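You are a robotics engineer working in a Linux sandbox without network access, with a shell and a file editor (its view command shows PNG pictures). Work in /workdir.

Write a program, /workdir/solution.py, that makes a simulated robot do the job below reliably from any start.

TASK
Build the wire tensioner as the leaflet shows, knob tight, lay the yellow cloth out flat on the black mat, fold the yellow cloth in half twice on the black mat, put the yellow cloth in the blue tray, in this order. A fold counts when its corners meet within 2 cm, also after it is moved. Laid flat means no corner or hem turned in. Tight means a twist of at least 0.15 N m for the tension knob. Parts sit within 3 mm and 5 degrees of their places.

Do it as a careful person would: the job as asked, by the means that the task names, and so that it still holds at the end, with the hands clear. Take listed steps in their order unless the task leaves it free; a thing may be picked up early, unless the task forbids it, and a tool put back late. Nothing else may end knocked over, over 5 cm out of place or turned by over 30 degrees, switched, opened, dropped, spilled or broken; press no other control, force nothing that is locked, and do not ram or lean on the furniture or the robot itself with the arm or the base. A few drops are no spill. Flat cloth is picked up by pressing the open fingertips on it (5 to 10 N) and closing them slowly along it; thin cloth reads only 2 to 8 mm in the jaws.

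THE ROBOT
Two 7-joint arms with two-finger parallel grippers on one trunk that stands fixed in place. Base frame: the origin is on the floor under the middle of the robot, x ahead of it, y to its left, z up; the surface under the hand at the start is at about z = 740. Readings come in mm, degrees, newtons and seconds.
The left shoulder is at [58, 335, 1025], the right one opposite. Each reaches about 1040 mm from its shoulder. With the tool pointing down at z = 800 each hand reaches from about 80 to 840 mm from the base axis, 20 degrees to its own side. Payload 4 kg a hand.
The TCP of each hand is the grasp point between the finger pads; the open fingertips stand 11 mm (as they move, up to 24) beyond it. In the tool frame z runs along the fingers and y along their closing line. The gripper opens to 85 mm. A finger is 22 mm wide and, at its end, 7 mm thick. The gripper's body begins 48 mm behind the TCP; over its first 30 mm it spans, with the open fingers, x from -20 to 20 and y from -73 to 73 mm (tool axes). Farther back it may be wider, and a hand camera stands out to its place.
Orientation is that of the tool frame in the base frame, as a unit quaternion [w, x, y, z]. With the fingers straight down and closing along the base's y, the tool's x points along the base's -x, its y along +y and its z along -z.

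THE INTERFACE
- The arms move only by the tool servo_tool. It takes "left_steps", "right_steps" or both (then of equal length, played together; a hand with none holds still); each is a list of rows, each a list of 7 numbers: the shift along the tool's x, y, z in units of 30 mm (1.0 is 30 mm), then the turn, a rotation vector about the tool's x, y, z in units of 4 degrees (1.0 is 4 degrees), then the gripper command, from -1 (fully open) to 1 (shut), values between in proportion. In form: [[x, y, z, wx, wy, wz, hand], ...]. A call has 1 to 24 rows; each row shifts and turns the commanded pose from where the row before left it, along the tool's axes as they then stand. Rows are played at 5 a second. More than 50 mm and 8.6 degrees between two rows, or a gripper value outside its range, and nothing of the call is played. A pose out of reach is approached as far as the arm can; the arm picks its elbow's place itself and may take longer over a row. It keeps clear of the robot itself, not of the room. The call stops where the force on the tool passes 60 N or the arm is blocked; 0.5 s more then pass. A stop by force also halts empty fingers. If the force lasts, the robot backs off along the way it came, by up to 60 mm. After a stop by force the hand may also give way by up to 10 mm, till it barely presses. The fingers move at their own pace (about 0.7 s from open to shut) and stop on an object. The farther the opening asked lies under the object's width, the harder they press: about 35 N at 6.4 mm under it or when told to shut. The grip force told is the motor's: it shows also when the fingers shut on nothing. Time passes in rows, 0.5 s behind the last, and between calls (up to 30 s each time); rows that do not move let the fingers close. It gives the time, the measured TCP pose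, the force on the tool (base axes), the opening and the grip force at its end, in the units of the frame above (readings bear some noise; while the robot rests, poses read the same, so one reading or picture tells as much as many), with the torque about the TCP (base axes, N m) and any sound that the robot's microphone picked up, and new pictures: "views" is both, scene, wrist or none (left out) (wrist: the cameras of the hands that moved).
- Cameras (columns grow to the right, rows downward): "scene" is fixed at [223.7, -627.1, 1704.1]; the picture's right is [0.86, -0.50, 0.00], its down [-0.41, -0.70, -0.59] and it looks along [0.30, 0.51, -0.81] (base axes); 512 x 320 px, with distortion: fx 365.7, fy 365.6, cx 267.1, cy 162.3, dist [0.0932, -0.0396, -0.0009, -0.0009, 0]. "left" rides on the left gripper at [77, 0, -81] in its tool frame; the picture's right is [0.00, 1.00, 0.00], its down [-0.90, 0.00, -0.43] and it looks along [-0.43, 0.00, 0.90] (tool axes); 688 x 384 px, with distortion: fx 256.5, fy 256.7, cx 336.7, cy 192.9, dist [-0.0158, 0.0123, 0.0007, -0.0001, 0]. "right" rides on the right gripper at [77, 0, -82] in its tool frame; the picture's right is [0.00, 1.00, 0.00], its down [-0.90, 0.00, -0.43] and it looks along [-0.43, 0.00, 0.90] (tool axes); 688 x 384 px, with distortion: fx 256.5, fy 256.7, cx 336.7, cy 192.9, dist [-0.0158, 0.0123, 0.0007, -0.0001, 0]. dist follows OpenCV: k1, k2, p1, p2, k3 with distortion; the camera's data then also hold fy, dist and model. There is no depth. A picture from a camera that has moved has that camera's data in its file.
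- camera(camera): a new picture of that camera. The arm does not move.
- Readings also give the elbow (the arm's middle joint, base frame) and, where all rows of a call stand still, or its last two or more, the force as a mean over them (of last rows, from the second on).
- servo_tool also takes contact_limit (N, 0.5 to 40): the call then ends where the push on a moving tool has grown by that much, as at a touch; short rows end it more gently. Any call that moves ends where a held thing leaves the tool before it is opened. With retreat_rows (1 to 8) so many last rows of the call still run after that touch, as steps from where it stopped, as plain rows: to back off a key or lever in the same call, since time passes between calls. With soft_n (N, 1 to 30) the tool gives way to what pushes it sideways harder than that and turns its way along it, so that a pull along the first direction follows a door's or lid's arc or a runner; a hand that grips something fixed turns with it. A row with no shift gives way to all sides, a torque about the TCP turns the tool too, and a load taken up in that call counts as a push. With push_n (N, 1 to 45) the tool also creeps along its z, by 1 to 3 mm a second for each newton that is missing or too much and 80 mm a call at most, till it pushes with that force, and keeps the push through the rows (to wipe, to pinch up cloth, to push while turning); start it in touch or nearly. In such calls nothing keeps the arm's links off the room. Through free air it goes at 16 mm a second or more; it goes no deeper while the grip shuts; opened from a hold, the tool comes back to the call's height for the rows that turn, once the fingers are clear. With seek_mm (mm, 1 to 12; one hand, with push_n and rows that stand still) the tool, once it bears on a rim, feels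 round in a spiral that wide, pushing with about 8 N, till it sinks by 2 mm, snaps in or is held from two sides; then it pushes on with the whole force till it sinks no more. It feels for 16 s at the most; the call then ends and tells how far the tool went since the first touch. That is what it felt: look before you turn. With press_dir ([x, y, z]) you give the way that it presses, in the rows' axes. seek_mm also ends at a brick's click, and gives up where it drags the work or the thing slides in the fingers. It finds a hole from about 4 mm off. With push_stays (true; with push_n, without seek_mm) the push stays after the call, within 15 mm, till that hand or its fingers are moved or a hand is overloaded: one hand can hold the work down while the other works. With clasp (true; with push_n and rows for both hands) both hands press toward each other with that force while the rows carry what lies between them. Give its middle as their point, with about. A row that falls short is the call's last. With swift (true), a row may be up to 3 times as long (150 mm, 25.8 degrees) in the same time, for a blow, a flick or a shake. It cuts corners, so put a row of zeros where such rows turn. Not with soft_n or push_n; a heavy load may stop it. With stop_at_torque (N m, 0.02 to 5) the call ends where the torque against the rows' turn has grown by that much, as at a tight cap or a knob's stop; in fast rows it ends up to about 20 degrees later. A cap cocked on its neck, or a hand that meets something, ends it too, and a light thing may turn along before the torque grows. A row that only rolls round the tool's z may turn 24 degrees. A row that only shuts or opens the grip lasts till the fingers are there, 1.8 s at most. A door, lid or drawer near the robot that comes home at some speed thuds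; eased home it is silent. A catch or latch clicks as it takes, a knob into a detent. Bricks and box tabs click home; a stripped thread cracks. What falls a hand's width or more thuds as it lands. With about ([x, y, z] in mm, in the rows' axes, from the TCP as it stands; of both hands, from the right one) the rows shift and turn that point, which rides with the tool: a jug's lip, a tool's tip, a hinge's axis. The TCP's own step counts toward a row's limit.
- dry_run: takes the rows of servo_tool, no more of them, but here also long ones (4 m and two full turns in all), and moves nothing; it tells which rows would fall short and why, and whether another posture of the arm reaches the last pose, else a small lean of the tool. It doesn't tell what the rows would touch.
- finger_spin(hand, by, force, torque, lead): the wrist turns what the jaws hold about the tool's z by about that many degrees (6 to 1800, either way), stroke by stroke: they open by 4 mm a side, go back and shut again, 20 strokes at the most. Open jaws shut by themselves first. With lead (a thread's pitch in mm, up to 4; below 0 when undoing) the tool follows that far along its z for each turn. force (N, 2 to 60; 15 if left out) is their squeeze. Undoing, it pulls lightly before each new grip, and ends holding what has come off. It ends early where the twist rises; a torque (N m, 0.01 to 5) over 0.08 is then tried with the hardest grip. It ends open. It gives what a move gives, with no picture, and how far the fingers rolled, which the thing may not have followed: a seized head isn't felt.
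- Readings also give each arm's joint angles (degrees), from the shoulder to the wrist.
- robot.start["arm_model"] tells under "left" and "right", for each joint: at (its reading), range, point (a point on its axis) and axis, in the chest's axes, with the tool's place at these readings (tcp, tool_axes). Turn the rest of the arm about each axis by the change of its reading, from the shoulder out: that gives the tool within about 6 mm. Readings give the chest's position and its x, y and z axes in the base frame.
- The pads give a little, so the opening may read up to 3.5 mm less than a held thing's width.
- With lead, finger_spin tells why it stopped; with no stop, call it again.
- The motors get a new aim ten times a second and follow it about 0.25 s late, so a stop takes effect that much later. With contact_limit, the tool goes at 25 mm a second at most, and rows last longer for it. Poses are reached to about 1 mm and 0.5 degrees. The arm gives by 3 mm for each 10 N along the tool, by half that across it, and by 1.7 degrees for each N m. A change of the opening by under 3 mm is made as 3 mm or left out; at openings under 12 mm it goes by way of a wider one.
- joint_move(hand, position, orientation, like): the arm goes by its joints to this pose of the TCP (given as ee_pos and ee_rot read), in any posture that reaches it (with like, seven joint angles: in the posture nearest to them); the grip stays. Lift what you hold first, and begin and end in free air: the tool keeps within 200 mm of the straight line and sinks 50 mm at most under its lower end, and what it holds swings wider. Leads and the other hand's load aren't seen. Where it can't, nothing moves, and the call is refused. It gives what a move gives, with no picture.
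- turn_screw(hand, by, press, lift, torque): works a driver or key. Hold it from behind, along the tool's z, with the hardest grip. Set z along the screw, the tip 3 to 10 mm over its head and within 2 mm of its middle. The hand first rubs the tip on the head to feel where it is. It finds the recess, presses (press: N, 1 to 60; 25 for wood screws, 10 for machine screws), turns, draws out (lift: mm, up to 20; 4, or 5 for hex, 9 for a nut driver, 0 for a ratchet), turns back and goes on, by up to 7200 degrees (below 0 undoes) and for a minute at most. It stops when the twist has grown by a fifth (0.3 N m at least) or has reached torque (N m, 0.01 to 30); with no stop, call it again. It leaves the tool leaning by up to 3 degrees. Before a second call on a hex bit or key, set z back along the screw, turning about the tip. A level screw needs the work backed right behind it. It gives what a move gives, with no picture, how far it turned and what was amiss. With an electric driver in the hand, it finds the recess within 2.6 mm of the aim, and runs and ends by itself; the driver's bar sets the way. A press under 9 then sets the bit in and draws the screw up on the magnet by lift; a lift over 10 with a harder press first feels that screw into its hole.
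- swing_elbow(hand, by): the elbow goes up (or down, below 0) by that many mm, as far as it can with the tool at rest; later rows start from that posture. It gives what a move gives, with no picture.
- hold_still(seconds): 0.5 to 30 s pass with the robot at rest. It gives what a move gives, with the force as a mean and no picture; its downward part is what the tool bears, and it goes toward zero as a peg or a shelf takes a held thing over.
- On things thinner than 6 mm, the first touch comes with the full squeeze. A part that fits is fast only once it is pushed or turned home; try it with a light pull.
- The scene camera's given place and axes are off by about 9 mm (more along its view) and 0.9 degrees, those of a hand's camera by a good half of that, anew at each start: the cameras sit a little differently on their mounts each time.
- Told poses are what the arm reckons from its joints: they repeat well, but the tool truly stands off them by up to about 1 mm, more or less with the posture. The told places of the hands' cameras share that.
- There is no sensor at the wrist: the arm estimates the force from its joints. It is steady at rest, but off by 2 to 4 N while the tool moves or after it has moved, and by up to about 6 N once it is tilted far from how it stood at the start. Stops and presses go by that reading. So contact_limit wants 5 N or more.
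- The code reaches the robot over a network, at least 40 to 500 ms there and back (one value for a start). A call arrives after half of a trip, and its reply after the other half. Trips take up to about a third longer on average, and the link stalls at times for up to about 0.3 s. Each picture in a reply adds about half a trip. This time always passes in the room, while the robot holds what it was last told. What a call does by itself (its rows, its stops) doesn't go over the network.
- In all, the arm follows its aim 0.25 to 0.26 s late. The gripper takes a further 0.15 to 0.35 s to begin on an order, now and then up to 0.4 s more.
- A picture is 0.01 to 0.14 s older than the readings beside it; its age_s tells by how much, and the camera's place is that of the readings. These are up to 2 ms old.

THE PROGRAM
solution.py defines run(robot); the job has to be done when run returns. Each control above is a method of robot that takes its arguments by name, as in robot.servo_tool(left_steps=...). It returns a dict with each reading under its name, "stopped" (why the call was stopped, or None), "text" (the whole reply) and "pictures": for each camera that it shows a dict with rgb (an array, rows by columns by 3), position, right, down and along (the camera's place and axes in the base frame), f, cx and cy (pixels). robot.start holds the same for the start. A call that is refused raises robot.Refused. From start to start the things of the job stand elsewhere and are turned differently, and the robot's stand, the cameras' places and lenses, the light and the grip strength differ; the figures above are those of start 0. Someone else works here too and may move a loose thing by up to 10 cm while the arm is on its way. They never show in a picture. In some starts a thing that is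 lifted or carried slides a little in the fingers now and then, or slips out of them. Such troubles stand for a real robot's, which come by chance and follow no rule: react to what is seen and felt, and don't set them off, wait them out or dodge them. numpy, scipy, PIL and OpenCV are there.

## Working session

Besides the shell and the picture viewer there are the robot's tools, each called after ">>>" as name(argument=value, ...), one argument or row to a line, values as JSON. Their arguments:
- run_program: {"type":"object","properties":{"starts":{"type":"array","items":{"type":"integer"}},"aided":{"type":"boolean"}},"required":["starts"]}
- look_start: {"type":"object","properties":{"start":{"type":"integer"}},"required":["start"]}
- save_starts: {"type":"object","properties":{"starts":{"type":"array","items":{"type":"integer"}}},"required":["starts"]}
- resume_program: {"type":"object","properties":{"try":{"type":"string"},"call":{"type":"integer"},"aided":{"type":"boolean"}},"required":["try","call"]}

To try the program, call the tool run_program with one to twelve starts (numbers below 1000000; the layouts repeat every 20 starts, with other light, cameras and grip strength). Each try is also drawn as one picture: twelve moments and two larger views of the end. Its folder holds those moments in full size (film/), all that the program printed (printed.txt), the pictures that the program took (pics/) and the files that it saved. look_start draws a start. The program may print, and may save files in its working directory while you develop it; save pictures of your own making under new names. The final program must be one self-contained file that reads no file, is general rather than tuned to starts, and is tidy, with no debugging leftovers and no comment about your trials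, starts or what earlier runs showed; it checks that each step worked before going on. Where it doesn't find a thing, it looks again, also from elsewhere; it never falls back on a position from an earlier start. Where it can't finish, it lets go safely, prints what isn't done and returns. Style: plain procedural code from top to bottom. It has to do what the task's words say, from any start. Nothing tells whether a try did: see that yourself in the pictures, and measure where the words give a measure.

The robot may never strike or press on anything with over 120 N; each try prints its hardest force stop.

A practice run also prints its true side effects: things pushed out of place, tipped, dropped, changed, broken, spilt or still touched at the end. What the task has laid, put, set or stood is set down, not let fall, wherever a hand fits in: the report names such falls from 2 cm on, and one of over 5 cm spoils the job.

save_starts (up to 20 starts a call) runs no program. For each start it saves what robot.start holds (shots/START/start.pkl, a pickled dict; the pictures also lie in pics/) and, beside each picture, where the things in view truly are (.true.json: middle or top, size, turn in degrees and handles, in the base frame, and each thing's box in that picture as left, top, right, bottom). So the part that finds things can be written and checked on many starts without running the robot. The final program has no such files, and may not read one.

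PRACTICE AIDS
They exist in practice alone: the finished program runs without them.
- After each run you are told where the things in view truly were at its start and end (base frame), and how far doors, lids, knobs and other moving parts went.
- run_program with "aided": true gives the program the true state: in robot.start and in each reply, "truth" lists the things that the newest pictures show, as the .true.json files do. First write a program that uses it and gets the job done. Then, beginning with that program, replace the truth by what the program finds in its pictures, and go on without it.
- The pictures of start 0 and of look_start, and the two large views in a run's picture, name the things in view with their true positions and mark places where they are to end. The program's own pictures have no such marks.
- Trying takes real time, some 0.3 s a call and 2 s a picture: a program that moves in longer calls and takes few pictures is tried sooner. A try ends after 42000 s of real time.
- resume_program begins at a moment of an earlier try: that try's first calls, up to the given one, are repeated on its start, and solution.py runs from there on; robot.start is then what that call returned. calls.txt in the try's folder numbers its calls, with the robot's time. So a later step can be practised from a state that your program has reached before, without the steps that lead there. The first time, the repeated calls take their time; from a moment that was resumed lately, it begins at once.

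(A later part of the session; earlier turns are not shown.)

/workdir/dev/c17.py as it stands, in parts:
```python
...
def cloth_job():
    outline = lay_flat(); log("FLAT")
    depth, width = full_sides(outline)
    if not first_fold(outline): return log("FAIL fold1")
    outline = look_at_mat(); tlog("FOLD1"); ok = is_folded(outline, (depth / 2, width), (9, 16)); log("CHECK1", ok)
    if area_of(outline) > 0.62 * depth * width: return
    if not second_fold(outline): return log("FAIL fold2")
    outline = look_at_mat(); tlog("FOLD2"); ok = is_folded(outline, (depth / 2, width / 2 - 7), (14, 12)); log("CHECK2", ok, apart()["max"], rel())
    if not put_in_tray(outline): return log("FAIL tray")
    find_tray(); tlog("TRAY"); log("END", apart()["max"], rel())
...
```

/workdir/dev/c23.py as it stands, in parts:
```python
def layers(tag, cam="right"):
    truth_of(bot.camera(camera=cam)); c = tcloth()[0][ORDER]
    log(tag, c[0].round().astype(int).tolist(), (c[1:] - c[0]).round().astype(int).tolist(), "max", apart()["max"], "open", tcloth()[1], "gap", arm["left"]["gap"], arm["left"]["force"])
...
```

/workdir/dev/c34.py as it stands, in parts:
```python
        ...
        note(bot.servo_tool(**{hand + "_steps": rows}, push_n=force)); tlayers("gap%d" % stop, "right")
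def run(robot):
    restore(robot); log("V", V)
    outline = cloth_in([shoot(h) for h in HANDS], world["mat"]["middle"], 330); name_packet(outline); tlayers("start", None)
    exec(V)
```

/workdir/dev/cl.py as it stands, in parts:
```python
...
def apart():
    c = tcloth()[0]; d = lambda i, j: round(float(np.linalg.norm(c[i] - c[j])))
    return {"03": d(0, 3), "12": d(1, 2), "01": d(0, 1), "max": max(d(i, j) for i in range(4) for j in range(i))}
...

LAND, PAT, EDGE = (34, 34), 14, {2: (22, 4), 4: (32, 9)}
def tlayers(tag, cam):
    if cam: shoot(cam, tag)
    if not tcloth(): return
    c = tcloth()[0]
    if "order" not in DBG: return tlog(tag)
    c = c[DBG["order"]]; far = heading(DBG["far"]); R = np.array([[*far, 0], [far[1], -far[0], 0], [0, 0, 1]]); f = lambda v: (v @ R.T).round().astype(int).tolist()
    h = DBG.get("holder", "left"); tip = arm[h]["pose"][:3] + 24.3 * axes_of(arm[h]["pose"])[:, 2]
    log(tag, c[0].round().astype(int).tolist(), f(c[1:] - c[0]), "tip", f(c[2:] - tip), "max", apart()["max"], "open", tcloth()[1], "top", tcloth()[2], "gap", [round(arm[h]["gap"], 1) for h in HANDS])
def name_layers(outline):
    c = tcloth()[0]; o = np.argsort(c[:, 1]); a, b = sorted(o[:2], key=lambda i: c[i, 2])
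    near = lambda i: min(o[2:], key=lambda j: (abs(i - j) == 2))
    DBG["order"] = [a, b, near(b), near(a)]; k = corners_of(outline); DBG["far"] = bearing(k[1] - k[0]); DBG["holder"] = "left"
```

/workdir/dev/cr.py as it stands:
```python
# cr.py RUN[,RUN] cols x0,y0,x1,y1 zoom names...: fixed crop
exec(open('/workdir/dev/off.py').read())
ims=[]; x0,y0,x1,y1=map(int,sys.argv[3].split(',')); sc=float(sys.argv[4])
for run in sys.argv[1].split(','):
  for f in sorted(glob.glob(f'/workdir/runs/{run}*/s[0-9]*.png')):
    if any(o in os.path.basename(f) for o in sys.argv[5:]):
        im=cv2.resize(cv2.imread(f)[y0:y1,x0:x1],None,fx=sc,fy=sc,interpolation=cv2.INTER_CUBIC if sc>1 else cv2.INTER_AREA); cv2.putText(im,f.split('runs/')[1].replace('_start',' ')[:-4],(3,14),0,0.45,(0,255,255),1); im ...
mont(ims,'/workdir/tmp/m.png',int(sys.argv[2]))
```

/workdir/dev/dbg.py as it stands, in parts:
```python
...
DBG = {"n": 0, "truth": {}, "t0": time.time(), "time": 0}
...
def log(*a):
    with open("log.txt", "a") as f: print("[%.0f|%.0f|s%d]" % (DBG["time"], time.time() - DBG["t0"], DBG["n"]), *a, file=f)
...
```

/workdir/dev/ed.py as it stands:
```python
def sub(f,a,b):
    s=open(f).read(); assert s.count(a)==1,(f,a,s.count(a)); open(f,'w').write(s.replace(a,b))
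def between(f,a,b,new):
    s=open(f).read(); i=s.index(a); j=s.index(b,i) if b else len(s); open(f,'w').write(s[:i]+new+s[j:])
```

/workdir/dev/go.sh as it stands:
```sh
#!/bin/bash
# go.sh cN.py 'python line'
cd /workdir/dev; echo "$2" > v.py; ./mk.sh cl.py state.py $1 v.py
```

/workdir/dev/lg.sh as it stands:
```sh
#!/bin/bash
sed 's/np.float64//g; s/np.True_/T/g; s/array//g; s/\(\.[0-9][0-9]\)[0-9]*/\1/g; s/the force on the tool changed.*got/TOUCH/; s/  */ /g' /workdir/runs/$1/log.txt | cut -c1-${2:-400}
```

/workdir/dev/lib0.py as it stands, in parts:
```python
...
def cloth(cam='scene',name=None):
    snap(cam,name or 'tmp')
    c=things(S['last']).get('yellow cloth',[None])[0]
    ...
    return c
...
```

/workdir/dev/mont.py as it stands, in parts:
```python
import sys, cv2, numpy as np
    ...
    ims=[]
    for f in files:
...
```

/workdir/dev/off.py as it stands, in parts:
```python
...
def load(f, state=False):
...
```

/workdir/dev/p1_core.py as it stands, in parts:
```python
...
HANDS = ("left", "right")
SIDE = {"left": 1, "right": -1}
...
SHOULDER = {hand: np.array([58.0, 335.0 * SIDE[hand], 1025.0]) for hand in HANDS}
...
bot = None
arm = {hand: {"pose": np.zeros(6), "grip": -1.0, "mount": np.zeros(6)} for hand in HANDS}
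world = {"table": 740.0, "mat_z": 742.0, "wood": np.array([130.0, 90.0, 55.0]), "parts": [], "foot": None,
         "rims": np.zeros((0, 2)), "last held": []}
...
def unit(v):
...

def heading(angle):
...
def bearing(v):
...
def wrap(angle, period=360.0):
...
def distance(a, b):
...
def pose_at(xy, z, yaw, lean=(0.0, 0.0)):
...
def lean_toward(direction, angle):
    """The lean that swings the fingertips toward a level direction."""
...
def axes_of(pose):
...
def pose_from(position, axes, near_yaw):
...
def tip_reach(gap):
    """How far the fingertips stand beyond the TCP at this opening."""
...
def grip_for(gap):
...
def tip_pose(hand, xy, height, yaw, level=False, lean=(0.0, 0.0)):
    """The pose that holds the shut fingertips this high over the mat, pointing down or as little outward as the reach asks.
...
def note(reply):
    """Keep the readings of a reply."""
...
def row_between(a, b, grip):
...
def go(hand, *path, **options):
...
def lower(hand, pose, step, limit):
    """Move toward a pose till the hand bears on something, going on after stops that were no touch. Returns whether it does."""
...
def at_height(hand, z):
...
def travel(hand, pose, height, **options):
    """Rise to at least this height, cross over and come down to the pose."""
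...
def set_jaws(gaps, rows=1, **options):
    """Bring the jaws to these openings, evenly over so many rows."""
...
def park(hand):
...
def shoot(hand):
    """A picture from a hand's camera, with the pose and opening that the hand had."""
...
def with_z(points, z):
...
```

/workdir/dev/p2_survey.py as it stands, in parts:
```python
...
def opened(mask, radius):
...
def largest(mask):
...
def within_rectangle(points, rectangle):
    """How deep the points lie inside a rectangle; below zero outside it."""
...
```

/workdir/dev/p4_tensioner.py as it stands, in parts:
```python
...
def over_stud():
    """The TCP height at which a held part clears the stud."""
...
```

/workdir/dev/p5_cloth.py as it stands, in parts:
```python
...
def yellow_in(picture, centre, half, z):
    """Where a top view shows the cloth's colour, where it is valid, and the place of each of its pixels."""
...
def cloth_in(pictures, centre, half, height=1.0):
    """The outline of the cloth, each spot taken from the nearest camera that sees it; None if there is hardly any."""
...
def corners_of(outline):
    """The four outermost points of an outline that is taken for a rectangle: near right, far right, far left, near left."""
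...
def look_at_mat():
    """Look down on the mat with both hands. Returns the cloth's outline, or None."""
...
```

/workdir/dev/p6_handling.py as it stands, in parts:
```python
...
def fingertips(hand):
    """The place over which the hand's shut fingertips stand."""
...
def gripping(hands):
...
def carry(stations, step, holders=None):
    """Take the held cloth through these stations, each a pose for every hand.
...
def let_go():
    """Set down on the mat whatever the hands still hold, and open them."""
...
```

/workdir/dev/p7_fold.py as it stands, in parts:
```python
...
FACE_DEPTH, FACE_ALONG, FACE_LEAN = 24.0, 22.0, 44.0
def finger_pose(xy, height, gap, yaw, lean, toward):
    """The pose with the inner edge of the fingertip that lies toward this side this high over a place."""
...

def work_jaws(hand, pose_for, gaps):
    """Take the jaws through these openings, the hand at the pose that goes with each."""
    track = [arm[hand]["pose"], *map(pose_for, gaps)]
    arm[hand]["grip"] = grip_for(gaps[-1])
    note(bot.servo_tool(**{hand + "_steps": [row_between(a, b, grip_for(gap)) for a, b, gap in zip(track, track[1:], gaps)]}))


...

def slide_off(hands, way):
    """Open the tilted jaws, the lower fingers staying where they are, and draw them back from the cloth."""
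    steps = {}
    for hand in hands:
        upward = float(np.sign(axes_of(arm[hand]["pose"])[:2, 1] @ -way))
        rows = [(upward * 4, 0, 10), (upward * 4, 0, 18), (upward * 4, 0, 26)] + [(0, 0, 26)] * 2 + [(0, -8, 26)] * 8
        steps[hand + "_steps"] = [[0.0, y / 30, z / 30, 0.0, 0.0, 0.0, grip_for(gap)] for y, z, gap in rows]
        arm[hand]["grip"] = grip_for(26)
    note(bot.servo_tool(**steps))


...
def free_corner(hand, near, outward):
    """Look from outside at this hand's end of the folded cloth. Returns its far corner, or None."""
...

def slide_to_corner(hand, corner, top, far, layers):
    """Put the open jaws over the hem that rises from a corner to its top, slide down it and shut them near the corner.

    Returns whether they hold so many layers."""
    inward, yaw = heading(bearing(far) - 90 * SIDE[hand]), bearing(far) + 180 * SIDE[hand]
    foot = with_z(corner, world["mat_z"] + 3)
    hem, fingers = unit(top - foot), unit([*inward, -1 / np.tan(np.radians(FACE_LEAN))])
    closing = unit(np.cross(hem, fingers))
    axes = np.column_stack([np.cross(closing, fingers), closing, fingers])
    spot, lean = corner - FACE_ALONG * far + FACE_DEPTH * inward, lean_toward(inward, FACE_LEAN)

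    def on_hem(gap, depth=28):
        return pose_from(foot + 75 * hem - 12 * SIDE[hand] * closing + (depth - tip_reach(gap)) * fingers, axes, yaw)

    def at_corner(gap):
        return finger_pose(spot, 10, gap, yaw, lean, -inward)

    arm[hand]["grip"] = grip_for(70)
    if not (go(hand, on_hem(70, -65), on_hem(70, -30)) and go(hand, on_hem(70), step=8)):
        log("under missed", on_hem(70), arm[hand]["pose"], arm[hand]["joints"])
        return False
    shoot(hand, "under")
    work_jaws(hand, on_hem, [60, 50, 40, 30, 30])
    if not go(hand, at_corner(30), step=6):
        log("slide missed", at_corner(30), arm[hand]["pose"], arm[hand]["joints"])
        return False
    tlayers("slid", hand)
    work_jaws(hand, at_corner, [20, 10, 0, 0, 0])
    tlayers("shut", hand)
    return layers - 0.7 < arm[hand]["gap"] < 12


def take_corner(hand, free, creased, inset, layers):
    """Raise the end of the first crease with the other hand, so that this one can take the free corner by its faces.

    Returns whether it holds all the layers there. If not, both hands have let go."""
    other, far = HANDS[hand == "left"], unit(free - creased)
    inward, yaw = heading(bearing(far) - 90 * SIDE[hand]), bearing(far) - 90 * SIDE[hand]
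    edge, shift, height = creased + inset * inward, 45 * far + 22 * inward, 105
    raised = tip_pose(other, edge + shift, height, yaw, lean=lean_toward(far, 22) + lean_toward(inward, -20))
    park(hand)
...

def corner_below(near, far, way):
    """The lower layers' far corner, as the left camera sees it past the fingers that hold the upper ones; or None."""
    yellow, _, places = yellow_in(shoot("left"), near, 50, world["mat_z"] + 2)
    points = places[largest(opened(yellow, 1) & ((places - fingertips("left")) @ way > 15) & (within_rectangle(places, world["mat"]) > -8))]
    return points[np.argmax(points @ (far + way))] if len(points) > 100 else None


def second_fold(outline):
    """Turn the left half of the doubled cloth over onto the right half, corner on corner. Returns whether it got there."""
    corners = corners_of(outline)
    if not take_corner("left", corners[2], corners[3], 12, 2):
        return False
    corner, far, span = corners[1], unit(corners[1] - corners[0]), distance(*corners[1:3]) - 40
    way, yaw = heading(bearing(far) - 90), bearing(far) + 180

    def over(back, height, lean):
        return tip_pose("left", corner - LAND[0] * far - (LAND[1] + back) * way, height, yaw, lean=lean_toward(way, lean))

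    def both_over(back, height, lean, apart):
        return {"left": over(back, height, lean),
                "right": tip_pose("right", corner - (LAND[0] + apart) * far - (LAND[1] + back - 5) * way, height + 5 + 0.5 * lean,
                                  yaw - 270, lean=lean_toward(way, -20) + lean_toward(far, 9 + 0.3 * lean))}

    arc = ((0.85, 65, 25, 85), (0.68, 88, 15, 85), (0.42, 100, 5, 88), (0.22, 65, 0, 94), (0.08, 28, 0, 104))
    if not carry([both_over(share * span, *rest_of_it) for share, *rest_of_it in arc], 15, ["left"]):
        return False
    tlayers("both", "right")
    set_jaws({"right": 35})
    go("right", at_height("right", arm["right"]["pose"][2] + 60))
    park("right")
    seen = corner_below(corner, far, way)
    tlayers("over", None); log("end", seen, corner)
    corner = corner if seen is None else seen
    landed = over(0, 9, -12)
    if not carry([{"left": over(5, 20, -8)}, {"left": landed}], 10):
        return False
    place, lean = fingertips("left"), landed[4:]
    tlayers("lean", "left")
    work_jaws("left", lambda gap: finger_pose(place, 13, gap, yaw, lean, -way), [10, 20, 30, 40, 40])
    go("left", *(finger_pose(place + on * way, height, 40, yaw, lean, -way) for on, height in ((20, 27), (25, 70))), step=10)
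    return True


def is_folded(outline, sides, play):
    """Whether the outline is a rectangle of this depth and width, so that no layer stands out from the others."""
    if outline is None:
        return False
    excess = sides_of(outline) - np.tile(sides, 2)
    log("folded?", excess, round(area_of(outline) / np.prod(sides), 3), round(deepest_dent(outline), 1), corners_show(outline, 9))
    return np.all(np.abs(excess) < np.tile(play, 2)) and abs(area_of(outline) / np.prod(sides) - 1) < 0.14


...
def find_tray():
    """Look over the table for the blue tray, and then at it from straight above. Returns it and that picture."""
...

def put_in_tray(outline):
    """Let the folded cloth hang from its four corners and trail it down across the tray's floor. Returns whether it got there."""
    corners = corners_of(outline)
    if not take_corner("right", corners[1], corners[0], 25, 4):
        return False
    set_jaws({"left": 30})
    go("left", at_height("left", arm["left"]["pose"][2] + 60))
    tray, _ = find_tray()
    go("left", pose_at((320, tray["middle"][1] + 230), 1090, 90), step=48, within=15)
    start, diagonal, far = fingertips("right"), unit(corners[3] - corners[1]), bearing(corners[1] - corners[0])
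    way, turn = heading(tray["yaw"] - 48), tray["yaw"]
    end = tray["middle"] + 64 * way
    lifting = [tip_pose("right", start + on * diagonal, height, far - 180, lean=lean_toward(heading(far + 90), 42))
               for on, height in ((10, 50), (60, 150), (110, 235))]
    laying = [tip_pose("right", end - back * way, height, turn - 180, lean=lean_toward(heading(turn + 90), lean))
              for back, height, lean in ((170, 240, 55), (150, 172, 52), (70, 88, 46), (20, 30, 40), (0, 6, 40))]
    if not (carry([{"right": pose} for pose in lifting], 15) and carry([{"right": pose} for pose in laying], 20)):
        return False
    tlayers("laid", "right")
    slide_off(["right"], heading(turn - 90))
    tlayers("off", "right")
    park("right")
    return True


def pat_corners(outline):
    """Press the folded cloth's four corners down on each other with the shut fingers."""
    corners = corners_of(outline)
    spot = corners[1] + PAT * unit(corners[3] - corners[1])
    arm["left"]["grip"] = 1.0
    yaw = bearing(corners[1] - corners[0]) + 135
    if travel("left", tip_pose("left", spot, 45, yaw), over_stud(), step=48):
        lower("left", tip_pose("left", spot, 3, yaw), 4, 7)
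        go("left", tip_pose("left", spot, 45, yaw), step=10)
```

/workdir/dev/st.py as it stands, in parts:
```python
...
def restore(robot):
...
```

View /workdir/tmp/m.png

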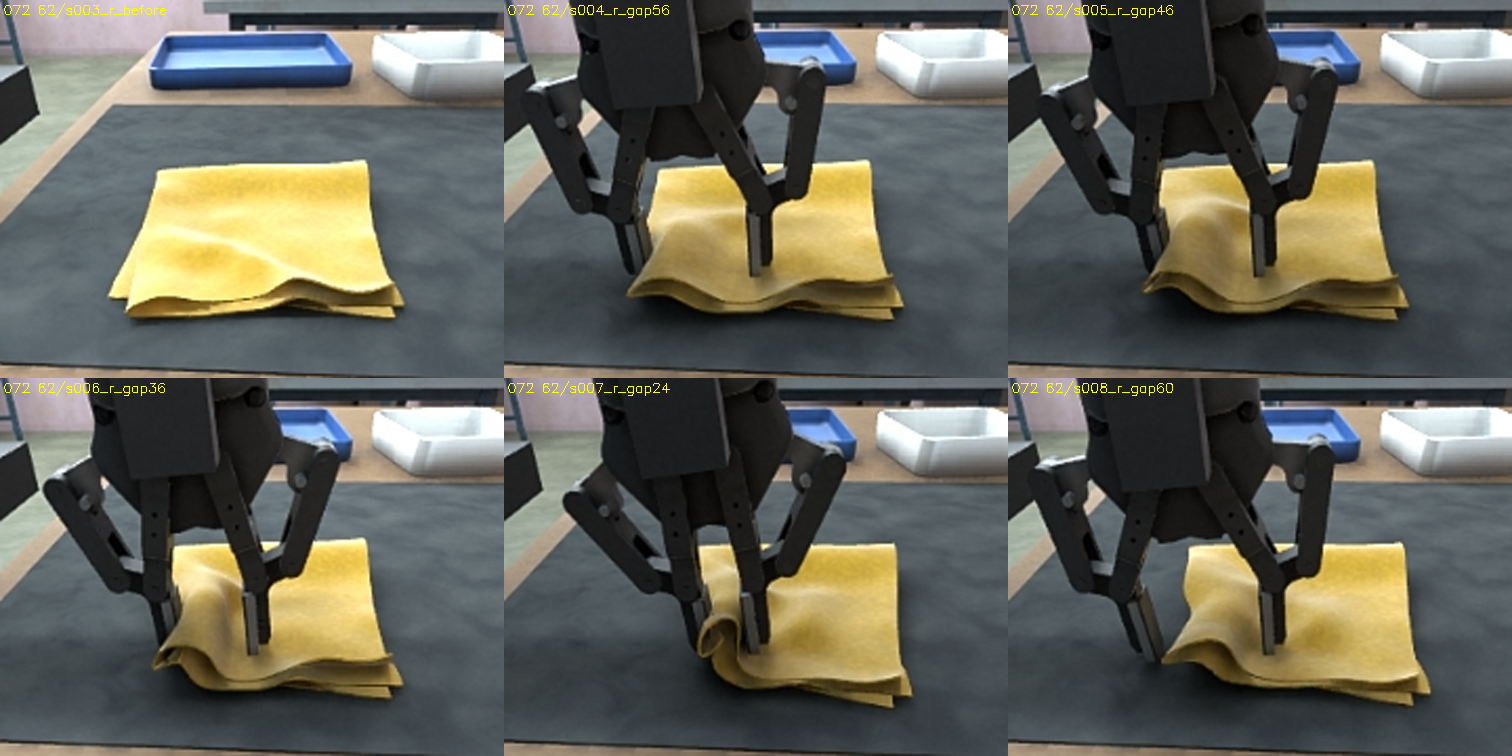

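```bash
cd /workdir/dev
python3 - <<'E'
from ed import *
f='p7_fold.py'
between(f,'def work_jaws(','def slide_off(','''def work_jaws(hand, pose_for, gaps, **options):
    """Take the jaws from the first of these openings through the others, the hand moving as the poses that go with them do."""
    arm[hand]["grip"] = grip_for(gaps[-1])
    rows = [row_between(pose_for(before), pose_for(gap), grip_for(gap)) for before, gap in zip(gaps, gaps[1:])]
    if note(bot.servo_tool(**{hand + "_steps": rows}, **options))["stopped"]:
        set_jaws({hand: gaps[-1]})


def take_folded_edge(hand, spot, inward, yaw, first, layers):
    """Set one fingertip on a spot of the cloth and sweep the folded edge up against it with the other. Returns whether it is held.

    The hand leans just so much that the one finger bears the load while the other skims the mat."""
    def pose_for(gap, height=0.0):
        return finger_pose(spot, height, gap, yaw, lean_toward(inward, min(np.degrees(0.9 * layers / (gap + 7)), 10)), inward)

    arm[hand]["grip"] = grip_for(first)
    if not travel(hand, pose_for(first, 40), over_stud(), step=48):
        return False
    lower(hand, pose_for(first, 2), 5, 8)
    work_jaws(hand, pose_for, [first] * 3 + list(np.linspace(first, 0, 15)) + [0], push_n=8)
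    log("edge", arm[hand]["gap"]); shoot(hand, "edge")
    return gripping([hand])


def press_on(hand, spot, yaw, lean=(0.0, 0.0)):
    """Put the shut fingers lightly on a spot of the cloth."""
    arm[hand]["grip"] = 1.0
    if travel(hand, tip_pose(hand, spot, 40, yaw, lean=lean), over_stud(), step=48):
        lower(hand, tip_pose(hand, spot, 0, yaw, lean=lean), 5, 7)


''')
between(f,'def slide_to_corner(','def corner_below(','''def slide_to_corner(hand, corner, top, far, layers):
    """Put the open jaws over the hem that rises from a corner to its top, slide down it and shut them near the corner.

    Returns whether they hold so many layers."""
    inward, yaw = heading(bearing(far) - 90 * SIDE[hand]), bearing(far) + 180 * SIDE[hand]
    foot = with_z(corner, world["mat_z"] + 3)
    hem, fingers = unit(top - foot), unit([*inward, -1 / np.tan(np.radians(FACE_LEAN))])
    closing = unit(np.cross(hem, fingers))
    axes = np.column_stack([np.cross(closing, fingers), closing, fingers])
    spot, lean = corner - FACE_ALONG * far + FACE_DEPTH * inward, lean_toward(inward, FACE_LEAN)

    def on_hem(gap, depth=28):
        return pose_from(foot + LIFT[layers]["entry"] * hem - 12 * SIDE[hand] * closing + (depth - tip_reach(gap)) * fingers, axes, yaw)

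    def at_corner(gap):
        return finger_pose(spot, 10, gap, yaw, lean, -inward)

    arm[hand]["grip"] = grip_for(70)
    if not (go(hand, on_hem(70, -65), on_hem(70, -30)) and go(hand, on_hem(70), step=8)):
        log("under missed", on_hem(70), arm[hand]["pose"], arm[hand]["joints"])
        return False
    tlayers("under", hand)
    work_jaws(hand, on_hem, [70, 60, 50, 40, 30, 30])
    if not go(hand, at_corner(30), step=6):
        log("slide missed", at_corner(30), arm[hand]["pose"], arm[hand]["joints"])
        return False
    tlayers("slid", hand)
    work_jaws(hand, at_corner, [30, 20, 10, 0, 0, 0])
    tlayers("shut", hand)
    return layers - 0.7 < arm[hand]["gap"] < 12


def take_corner(hand, free, creased, layers):
    """Raise the end of the first crease with the other hand, so that this one can take the free corner by its faces.

    Returns whether it holds all the layers there. If not, both hands have let go."""
    other, far, lift = HANDS[hand == "left"], unit(free - creased), LIFT[layers]
    inward, yaw = heading(bearing(far) - 90 * SIDE[hand]), bearing(far) - 90 * SIDE[hand]
    spot, shift = creased + lift["inset"] * inward + lift["depth"] * far, 24 * far + 22 * inward
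    raised = tip_pose(other, spot + shift, lift["height"], yaw, lean=lean_toward(far, 22) + lean_toward(inward, -20))
    if layers > 2:
        press_on(hand, free - 24 * far + 24 * inward, yaw + 270 * SIDE[hand], lean_toward(inward, 30))
        tlayers("clamp", hand)
    else:
        park(hand)
    held = take_folded_edge(other, spot, far, yaw, lift["depth"] + 22, layers)
    if layers > 2:
        tlayers("clamped", hand)
        go(hand, at_height(hand, arm[hand]["pose"][2] + 50))
    if held and carry([{other: raised}], 12) and arm[other]["gap"] > layers - 0.7:
        corner = free_corner(hand, free - 30 * far - 20 * inward, -inward)
        tlayers("raised", None)
        if corner is not None and distance(corner, free) < 80:
            top = with_z(creased + shift + (lift["depth"] - lift["back"]) * far, world["mat_z"] + lift["top"])
            if slide_to_corner(hand, corner, top, far, layers):
                return True
            slide_off([hand], -inward)
            park(hand)
    if held:
        go(other, tip_pose(other, spot - 0.5 * lift["depth"] * far, 12, yaw), step=12)
    set_jaws({other: 44})
    return False


''')
sub(f,'take_corner("left", corners[2], corners[3], 12, 2)','take_corner("left", corners[2], corners[3], 2)')
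sub(f,'take_corner("right", corners[1], corners[0], 25, 4)','take_corner("right", corners[1], corners[0], 4)')
sub(f,'[10, 20, 30, 40, 40])','[0, 10, 20, 30, 40, 40])')
sub('cl.py','LAND, PAT, EDGE = (34, 34), 14, {2: (22, 4), 4: (32, 9)}','''LAND, PAT = (34, 34), 14
LIFT = {2: {"inset": 12, "depth": 22, "height": 105, "entry": 75, "back": 1, "top": 105}, 4: {"inset": 48, "depth": 42, "height": 55, "entry": 58, "back": 0, "top": 68}}''')
s=open('c34.py').read()
s=s.replace('def run(robot):','''def grip4(outline):
    c = corners_of(outline); DBG["holder"] = "right"; log(take_corner("right", c[1], c[0], 4))
def run(robot):''')
open('c34.py','w').write(s)
E
cat ed.py; ./go.sh c34.py 'V = "grip4(outline)"'
```

```text
def sub(f,a,b):
    s=open(f).read(); assert s.count(a)==1,(f,a,s.count(a)); open(f,'w').write(s.replace(a,b))
def between(f,a,b,new):
    s=open(f).read(); i=s.index(a); j=s.index(b,i) if b else len(s); open(f,'w').write(s[:i]+new+s[j:])
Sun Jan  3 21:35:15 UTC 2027
```

>>> resume_program(
  try="068_start62",
  call=134,
  aided=true,
)

```text
start 62: the program ran to its end; ended at 331 s after 25 calls; force stops 0; side effects: tn cloth is still touched; picture: runs/073_start62/film.png
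truly, at the start (base frame, mm): tensioner foot middle [730.0, -352.0, 791.0], turned -84.0 degrees; pressure disc middle [565.0, -306.0, 744.0], turned -170.0 degrees; felt pad middle [549.0, -450.0, 745.0], turned -151.0 degrees; felt pad middle [720.0, -216.0, 745.0], turned -149.0 degrees; pressure disc middle [447.0, -293.0, 744.0], turned -89.0 degrees; buffer sleeve middle [615.0, -361.0, 751.0], turned -172.0 degrees; thrust collar middle [632.0, -200.0, 744.0], turned -26.0 degrees; tension knob middle [371.0, -294.0, 748.0], turned -21.0 degrees; yellow cloth middle [722.0, 377.0, 760.0], its own corners [[750.0, 453.0, 781.0], [636.0, 443.0, 745.0], [669.0, 293.0, 776.0], [785.0, 308.0, 745.0]], 25% lying open; black mat top [545.0, 50.0, 742.0], turned -90.0 degrees; tray top [473.0, 447.0, 744.0], turned -84.0 degrees; blue tray middle [473.0, 447.0, 752.0], turned -84.0 degrees
truly, at the end (base frame, mm): tensioner foot middle [730.0, -352.0, 791.0], turned -84.0 degrees; pressure disc middle [565.0, -306.0, 744.0], turned -170.0 degrees; felt pad middle [549.0, -450.0, 745.0], turned -151.0 degrees; felt pad middle [720.0, -216.0, 745.0], turned -149.0 degrees; pressure disc middle [447.0, -293.0, 744.0], turned -89.0 degrees; buffer sleeve middle [615.0, -361.0, 751.0], turned -172.0 degrees; thrust collar middle [632.0, -200.0, 744.0], turned -26.0 degrees; tension knob middle [371.0, -294.0, 748.0], turned -21.0 degrees; yellow cloth middle [506.0, -51.0, 749.0], its own corners [[584.0, -129.0, 745.0], [581.0, -118.0, 743.0], [582.0, -117.0, 754.0], [587.0, -120.0, 745.0]], 26% lying open; tray top [473.0, 447.0, 744.0], turned -84.0 degrees
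```

```bash
cd /workdir/dev; ./lg.sh 073_start62 220; python3 cr.py 073 3 130,0,560,300 1.2 clamp edge free under slid shut
```

```text
[286|2|s0] V grip4(outline)
[286|3|s2] start [584, -117, 743] [[1, 12, 2], [8, 2, 2], [1, -1, 15]] tip [[26, 338, -258], [19, 336, -245]] max 18 open 0.28 top 763.0 gap [85.2, 85.2]
[292|11|s3] clamp [584, -117, 742] [[1, 12, 1], [8, 2, 2], [1, 2, 5]] tip [[31, 16, -5], [24, 17, -2]] max 13 open 0.28 top 763.0 gap [85.2, 0.0]
[302|53|s3] edge 10.3
[302|55|s5] clamped [584, -117, 743] [[1, 12, 0], [8, 3, 1], [1, 2, 4]] tip [[31, 17, -5], [24, 17, -2]] max 12 open 0.22 top 784.0 gap [10.3, 0.0]
[309|84|s6] raised [601, -107, 743] [[3, 11, 4], [8, 2, 2], [3, -4, 13]] tip [[54, -127, -136], [50, -132, -125]] max 18 open 0.2 top 850.0 gap [8.4, 84.7]
[318|117|s6] under missed [ 551.8 -111.6 762.5 -206.5 43.9 2.9] [ 552.8 -112.7 766.9 -206.7 43.1 2.9] [-20.5 62.7 -36. 92.7 -19.9 35.7 -9. ]
[331|163|s6] False
```

View /workdir/tmp/m.png

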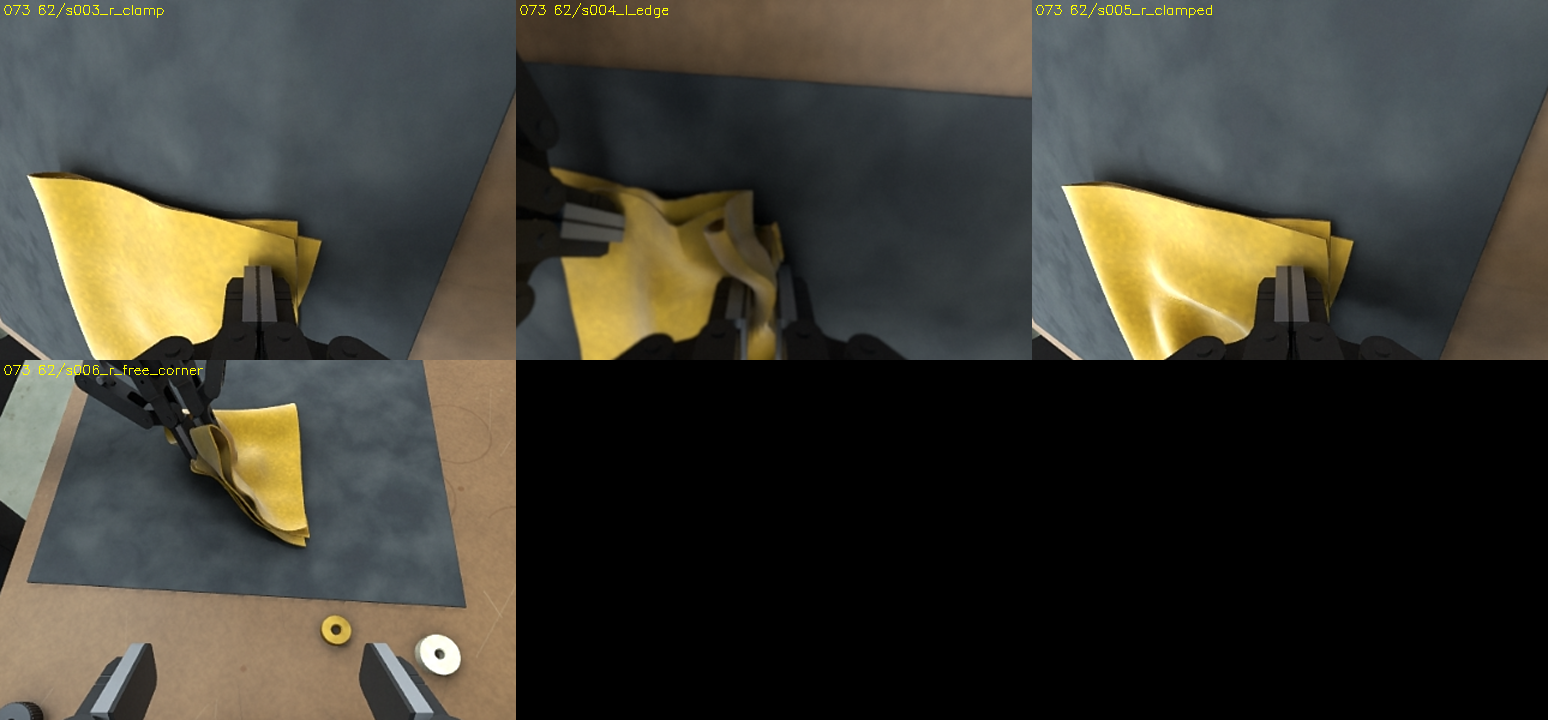

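```bash
cd /workdir/dev; python3 - <<'E'
from ed import *
f='p7_fold.py'
sub(f,'foot + LIFT[layers]["entry"] * hem','foot + 53 / hem[2] * hem')
sub(f,'24 * far + 22 * inward','lift["shift"] * far + 22 * inward')
sub(f,'(lift["depth"] - lift["back"]) * far','lift["depth"] * far')
between('cl.py','LIFT = ','def tlayers','''LIFT = {2: {"inset": 12, "depth": 22, "height": 105, "shift": 23, "top": 105}, 4: {"inset": 48, "depth": 42, "height": 72, "shift": 22, "top": 85}}
''')
E
python3 - <<'E'
exec(open('/workdir/dev/off.py').read())
# reach of the right hand over the tray, all layouts
import itertools
for i in range(20):
    T={}
    for h in ('left','right','scene'):
        for x in json.load(open(f'/workdir/shots/{i}/pics/000_{h}.true.json'))['things']: T[x['name']]=x
    if 'blue tray' not in T: print(i,'no tray'); continue
    t=np.array(T['blue tray']['middle'][:2]); yaw=wrap(T['blue tray'].get('turn',T['blue tray'].get('turned',0)) if 'turn' in T['blue tray'] or 'turned' in T['blue tray'] else [v for k,v in T['blue tray'].items() if 'turn' in k or 'yaw' in k][0],90)
    way=heading(yaw-48); end=t+52*way; out=[]
    for back,h,lean in ((150,225,55),(140,172,52),(70,88,46),(20,30,38),(0,6,34)):
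        pose=pose_at(end-back*way,742+h,yaw-180,lean_toward(heading(yaw+90),lean)); pose[:3]-=24.3*axes_of(pose)[:,2]
        out.append(round(np.linalg.norm(pose[:3]-310*axes_of(pose)[:,2]-SHOULDER['right'])))
    print(i,t.round(),round(yaw),out, T.get('black mat',{}).get('top'))
E
```

```text
Traceback (most recent call last):
  File "<stdin>", line 9, in <module>
KeyError: 'middle'
```

```bash
cd /workdir/dev; cat > trays.py <<'E'
exec(open('/workdir/dev/off.py').read())
L={}
for f in sorted(glob.glob('/workdir/runs/0[14][4578]_start*/s[0-9]*.pkl')):
    i=int(f.split('_start')[1].split('/')[0])%20
    if i in L and len(L[i])>=4: continue
    T=pickle.load(open(f,'rb'))['truth']
    for k in ('blue tray','black mat','tensioner foot','white tub'):
        if k in T: L.setdefault(i,{}).setdefault(k,T[k][0])
pickle.dump(L,open('/workdir/dev/layouts.pkl','wb'))
print(L[0])
E
python3 trays.py
```

```text
{'black mat': {'name': 'black mat', 'top': [545.0, 100.0, 742.0], 'size': [440.0, 420.0], 'yaw': -90.0}, 'tensioner foot': {'name': 'tensioner foot', 'centre': [398.0, -181.0, 791.0], 'size': [100.0, 80.0, 103.0], 'yaw': -71.0, 'tilt': 0, 'foot_top_z': [740.0, 843.0]}, 'blue tray': {'name': 'blue tray', 'centre': [470.0, 471.0, 752.0], 'size': [220.0, 240.0, 25.0], 'yaw': -89.0, 'tilt': 0, 'foot_top_z': [740.0, 765.0]}, 'white tub': {'name': 'white tub', 'centre': [809.0, 379.0, 760.0], 'size': [170.0, 150.0, 40.0], 'yaw': -59.0, 'tilt': 0, 'foot_top_z': [740.0, 780.0]}}
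```

```bash
cd /workdir/dev; python3 - <<'E'
exec(open('/workdir/dev/off.py').read())
L=pickle.load(open('/workdir/dev/layouts.pkl','rb'))
for i in sorted(L):
    T=L[i]
    if 'blue tray' not in T: print(i,'no tray'); continue
    t=np.array(T['blue tray']['centre'][:2]); yaw=wrap(T['blue tray']['yaw'],90)
    way=heading(yaw-48); end=t+52*way; out=[]
    for back,h,lean in ((150,225,55),(140,172,52),(70,88,46),(20,30,38),(0,6,34)):
        pose=pose_at(end-back*way,742+h,yaw-180,lean_toward(heading(yaw+90),lean)); pose[:3]-=24.3*axes_of(pose)[:,2]
        out.append(round(np.linalg.norm(pose[:3]-310*axes_of(pose)[:,2]-SHOULDER['right'])))
    print(i,t.round(),T['blue tray']['size'],round(T['blue tray']['yaw']),out, T['black mat']['top'][:2],T['tensioner foot']['centre'][:2],T['white tub']['centre'][:2])
E
```

```text
0 [470. 471.] [220.0, 240.0, 25.0] -89 [711, 710, 707, 724, 735] [545.0, 100.0] [398.0, -181.0] [809.0, 379.0]
1 [377. 417.] [220.0, 240.0, 25.0] -89 [622, 620, 611, 626, 637] [445.0, 50.0] [402.0, -233.0] [592.0, 426.0]
2 [473. 447.] [220.0, 240.0, 25.0] -84 [697, 697, 701, 722, 734] [545.0, 50.0] [730.0, -352.0] [720.0, 377.0]
3 [522. 398.] [220.0, 240.0, 25.0] -91 [677, 676, 677, 696, 708] [595.0, 50.0] [490.0, -413.0] [858.0, 369.0]
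4 [351. 457.] [220.0, 240.0, 25.0] -91 [647, 645, 630, 642, 652] [445.0, 100.0] [449.0, -151.0] [699.0, 410.0]
5 [366. 401.] [220.0, 240.0, 25.0] -83 [607, 606, 604, 623, 635] [445.0, 0.0] [416.0, -389.0] [626.0, 360.0]
6 [474. 465.] [220.0, 240.0, 25.0] -96 [704, 703, 691, 704, 714] [545.0, 100.0] [398.0, -208.0] [706.0, 458.0]
7 [502. 408.] [220.0, 240.0, 25.0] -91 [673, 673, 672, 690, 702] [595.0, 50.0] [486.0, -234.0] [770.0, 383.0]
8 [369. 403.] [220.0, 240.0, 25.0] -91 [605, 603, 591, 605, 616] [445.0, 50.0] [299.0, -270.0] [731.0, 326.0]
9 [368. 315.] [220.0, 240.0, 25.0] -93 [527, 524, 513, 527, 538] [445.0, -50.0] [307.0, -328.0] [634.0, 287.0]
10 [477. 448.] [220.0, 240.0, 25.0] -89 [695, 694, 692, 710, 722] [545.0, 100.0] [468.0, -150.0] [823.0, 420.0]
11 [378. 431.] [220.0, 240.0, 25.0] -87 [635, 634, 628, 644, 655] [445.0, 50.0] [377.0, -185.0] [687.0, 353.0]
12 [417. 417.] [220.0, 240.0, 25.0] -96 [636, 634, 620, 632, 641] [495.0, 50.0] [411.0, -223.0] [757.0, 366.0]
13 [371. 449.] [220.0, 240.0, 25.0] -98 [647, 645, 623, 631, 639] [445.0, 100.0] [551.0, -276.0] [719.0, 406.0]
14 [526. 374.] [220.0, 240.0, 25.0] -86 [667, 667, 675, 698, 711] [595.0, 0.0] [469.0, -342.0] [755.0, 370.0]
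15 [378. 378.] [220.0, 240.0, 25.0] -87 [589, 587, 583, 600, 612] [445.0, 0.0] [311.0, -273.0] [690.0, 330.0]
16 [358. 389.] [220.0, 240.0, 25.0] -95 [588, 585, 568, 578, 588] [445.0, 0.0] [290.0, -242.0] [631.0, 364.0]
17 [356. 356.] [220.0, 240.0, 25.0] -87 [560, 558, 552, 569, 581] [445.0, 0.0] [304.0, -254.0] [631.0, 330.0]
18 [417. 484.] [220.0, 240.0, 25.0] -91 [697, 696, 685, 699, 710] [495.0, 100.0] [370.0, -182.0] [690.0, 431.0]
19 [368. 369.] [220.0, 240.0, 25.0] -86 [578, 576, 572, 590, 601] [445.0, 0.0] [384.0, -288.0] [620.0, 360.0]
```

```bash
cd /workdir/dev; python3 - <<'E'
from ed import *
f='p7_fold.py'
between(f,'    arc = ((0.85, 65','def is_folded(','''    arc = ((0.85, 65, 25, 85), (0.68, 88, 15, 85), (0.42, 100, 5, 88), (0.22, 65, 0, 94), (0.08, 28, 0, 104))
    if not carry([both_over(share * span, *rest_of_it) for share, *rest_of_it in arc], 15, ["left"]):
        return False
    corner = corner_below(corner, far, way)
    carry([both_over(0.08 * span, *arc[-1][1:])], 8, ["left"])
    tlayers("both", "right")
    set_jaws({"right": 35})
    go("right", at_height("right", arm["right"]["pose"][2] + 60))
    park("right")
    corner = corner_below(corner, far, way)
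    tlayers("over", None)
    landed = over(0, 9, -12)
    if not carry([{"left": over(5, 20, -8)}, {"left": landed}], 10):
        return False
    place, lean = fingertips("left"), landed[4:]
    tlayers("lean", "left")
    work_jaws("left", lambda gap: finger_pose(place, 0.2 * gap, gap, yaw, lean, -way), [0, 10, 20, 30, 30])
    tlayers("opened", "left")
    go("left", *(finger_pose(place + on * way, height, 30, yaw, lean, -way) for on, height in ((20, 27), (25, 70))), step=10)
    return True


''')
between(f,'def corner_below(','def second_fold(','''def corner_below(near, far, way):
    """The lower layers' far corner, as the left camera sees it past the fingers that hold the upper ones."""
    yellow, _, places = yellow_in(shoot("left"), near, 50, world["mat_z"] + 2)
    points = places[largest(opened(yellow, 1) & ((places - fingertips("left")) @ way > 15) & (within_rectangle(places, world["mat"]) > -8))]
    log("below", near, len(points) and points[np.argmax(points @ (far + way))])
    return points[np.argmax(points @ (far + way))] if len(points) > 100 else near


''')
between(f,'def put_in_tray(','def pat_corners(','''def put_in_tray(outline):
    """Let the folded cloth hang from its four corners and trail it down across the tray's floor. Returns whether it got there."""
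    corners = corners_of(outline)
    if not take_corner("right", corners[1], corners[0], 4):
        return False
    set_jaws({"left": 40})
    go("left", at_height("left", arm["left"]["pose"][2] + 60))
    tray, _ = find_tray()
    go("left", pose_at((320, tray["middle"][1] + 230), 1090, 90), step=48, within=15)
    start, diagonal, far = fingertips("right"), unit(corners[3] - corners[1]), bearing(corners[1] - corners[0])
    way, yaw, inward = heading(tray["yaw"] - 48), tray["yaw"] - 180, heading(tray["yaw"] + 90)
    end = tray["middle"] + 60 * way
    lifting = [tip_pose("right", start + on * diagonal, height, far - 180, lean=lean_toward(heading(far + 90), 42))
               for on, height in ((10, 50), (60, 150), (110, 235))]
    laying = [tip_pose("right", end - back * way, height, yaw, lean=lean_toward(inward, lean))
              for back, height, lean in ((160, 235, 55), (140, 172, 52), (70, 88, 46), (20, 30, 40), (0, 4, 37))]
    if not (carry([{"right": pose} for pose in lifting], 15) and carry([{"right": pose} for pose in laying], 20)):
        return False
    tlayers("laid", "right")
    work_jaws("right", lambda gap: finger_pose(end, 0, gap, yaw, laying[-1][4:], -inward), [0, 8, 16, 24, 24])
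    tlayers("opened", "right")
    drawn = arm["right"]["pose"] + [*(40 * way), 3, 0, 0, 0]
    go("right", drawn, step=6)
    tlayers("off", "right")
    park("right")
    return True


''')
E
cat > c33.py <<'E'
def tray_job(outline):
    DBG["holder"] = "right"
    for _ in range(2):
        if put_in_tray(outline): break
        log("FAIL tray"); let_go(); outline = look_at_mat(); tlayers("AGAIN", None)
        if not is_folded(outline, (150, 166), (20, 22)): return
    else: return
    tray, picture = find_tray(); outline = cloth_in([picture], tray["middle"], 200, 4); tlayers("TRAY", None); is_folded(outline, (150, 166), (20, 22))
    log("inside", round(within_rectangle(outline, tray).min()))
    pat_corners(outline); find_tray(); tlayers("END", None)
def fold_job(outline):
    name_layers(outline); tlayers("FOLD1", None)
    if not second_fold(outline): return log("FAIL fold2")
    outline = look_at_mat(); tlayers("FOLD2", None); ok = is_folded(outline, (150, 166), (20, 22)); log("CHECK2", ok, apart()["max"])
    tray_job(outline)
def run(robot):
    restore(robot); exec(V, globals())
    fold_job(cloth_in([shoot(h) for h in HANDS], world["mat"]["middle"], 330))
E
./go.sh "c33.py c34.py" 'V = "tray_job(outline)"'
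```

```text
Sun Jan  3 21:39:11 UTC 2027
```

>>> resume_program(
  try="068_start62",
  call=134,
  aided=true,
)

```text
start 62: the program ran to its end; ended at 372 s after 46 calls; force stops 0; side effects: none; picture: runs/074_start62/film.png
truly, at the start (base frame, mm): tensioner foot middle [730.0, -352.0, 791.0], turned -84.0 degrees; pressure disc middle [565.0, -306.0, 744.0], turned -170.0 degrees; felt pad middle [549.0, -450.0, 745.0], turned -151.0 degrees; felt pad middle [720.0, -216.0, 745.0], turned -149.0 degrees; pressure disc middle [447.0, -293.0, 744.0], turned -89.0 degrees; buffer sleeve middle [615.0, -361.0, 751.0], turned -172.0 degrees; thrust collar middle [632.0, -200.0, 744.0], turned -26.0 degrees; tension knob middle [371.0, -294.0, 748.0], turned -21.0 degrees; yellow cloth middle [722.0, 377.0, 760.0], its own corners [[750.0, 453.0, 781.0], [636.0, 443.0, 745.0], [669.0, 293.0, 776.0], [785.0, 308.0, 745.0]], 25% lying open; black mat top [545.0, 50.0, 742.0], turned -90.0 degrees; tray top [473.0, 447.0, 744.0], turned -84.0 degrees; blue tray middle [473.0, 447.0, 752.0], turned -84.0 degrees
truly, at the end (base frame, mm): tensioner foot middle [730.0, -352.0, 791.0], turned -84.0 degrees; pressure disc middle [565.0, -306.0, 744.0], turned -170.0 degrees; felt pad middle [549.0, -450.0, 745.0], turned -151.0 degrees; felt pad middle [720.0, -216.0, 745.0], turned -149.0 degrees; pressure disc middle [447.0, -293.0, 744.0], turned -89.0 degrees; buffer sleeve middle [615.0, -361.0, 751.0], turned -172.0 degrees; thrust collar middle [632.0, -200.0, 744.0], turned -26.0 degrees; tension knob middle [371.0, -294.0, 748.0], turned -21.0 degrees; yellow cloth middle [450.0, 457.0, 757.0], its own corners [[555.0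, 410.0, 745.0], [451.0, 415.0, 745.0], [548.0, 398.0, 757.0], [553.0, 398.0, 745.0]], 28% lying open; black mat top [545.0, 50.0, 742.0], turned -90.0 degrees; tray top [473.0, 447.0, 744.0], turned -84.0 degrees; blue tray middle [473.0, 447.0, 752.0], turned -84.0 degrees; white tub middle [720.0, 377.0, 760.0], turned -79.0 degrees
```

```bash
cd /workdir/dev; ./lg.sh 074_start62 220; python3 cr.py 074 4 130,0,560,300 0.9 free under slid shut laid opened off find_tray
```

```text
[286|1|s0] V tray_job(outline)
[286|2|s2] start [584, -117, 743] [[1, 12, 2], [8, 2, 2], [1, -1, 15]] tip [[26, 338, -258], [20, 336, -245]] max 18 open 0.28 top 763.0 gap [85.2, 85.2]
[292|10|s3] clamp [584, -117, 742] [[1, 11, 1], [8, 2, 2], [1, 1, 10]] tip [[32, 15, -5], [25, 15, 3]] max 13 open 0.28 top 763.0 gap [85.2, 0.0]
[302|47|s3] edge 7.2
[302|49|s5] clamped [584, -117, 742] [[1, 11, 1], [8, 2, 2], [1, 1, 9]] tip [[32, 15, -4], [25, 15, 3]] max 13 open 0.22 top 781.0 gap [7.2, 0.0]
[310|81|s6] raised [579, -108, 743] [[1, 11, 1], [9, 2, 0], [5, -3, 15]] tip [[35, -127, -138], [31, -132, -123]] max 20 open 0.19 top 848.0 gap [4.8, 85.2]
[316|109|s7] under [579, -108, 743] [[1, 11, 1], [9, 2, 0], [5, -3, 15]] tip [[60, 19, -23], [56, 15, -8]] max 20 open 0.19 top 848.0 gap [4.8, 70.3]
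[320|128|s8] slid [581, -102, 743] [[12, 6, 2], [16, 0, 10], [9, -5, 20]] tip [[39, 22, -9], [33, 16, 1]] max 23 open 0.18 top 847.0 gap [4.8, 29.5]
[322|142|s9] shut [576, -104, 743] [[13, 1, 1], [10, 0, 17], [4, 0, 23]] tip [[29, 12, 6], [22, 12, 12]] max 24 open 0.17 top 842.0 gap [4.8, 3.6]
[329|173|s10] tray {'middle': ([473.6, 446.1]), 'sides': ([241.4, 221.3]), 'yaw': 5.71}
[346|241|s11] laid [451, 415, 745] [[101, 17, 0], [96, 22, 16], [90, 22, 23]] tip [[29, 9, 8], [23, 9, 15]] max 102 open 0.27 top 782.0 gap [85.2, 3.6]
[348|247|s12] opened [451, 415, 745] [[102, 12, 0], [98, 21, 16], [94, 13, 26]] tip [[31, 16, 2], [28, 8, 12]] max 103 open 0.28 top 782.0 gap [85.2, 24.5]
[350|253|s13] off [451, 415, 745] [[103, 12, 0], [100, 24, 0], [95, 22, 13]] tip [[6, -10, -16], [1, -11, -3]] max 104 open 0.28 top 782.0 gap [85.2, 24.5]
[359|258|s14] tray {'middle': ([473.5, 445.5]), 'sides': ([241.6, 221.6]), 'yaw': 6.00}
[359|258|s14] TRAY [451, 415, 745] [[103, 12, 0], [100, 24, 0], [95, 22, 13]] tip [[229, -814, -292], [224, -816, -279]] max 104 open 0.28 top 782.0 gap [85.2, 24.5]
[359|258|s14] folded? [-14.8 -0.2 5.8 6.2] 1.04 6.1 True
[359|258|s14] inside -1
[372|271|s15] tray {'middle': ([473.6, 446.2]), 'sides': ([241.3, 221.8]), 'yaw': 5.61}
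[372|271|s15] END [451, 415, 745] [[103, 12, 0], [101, 24, 0], [96, 23, 12]] tip [[230, -814, -291], [225, -815, -279]] max 104 open 0.28 top 782.0 gap [84.7, 24.5]
```

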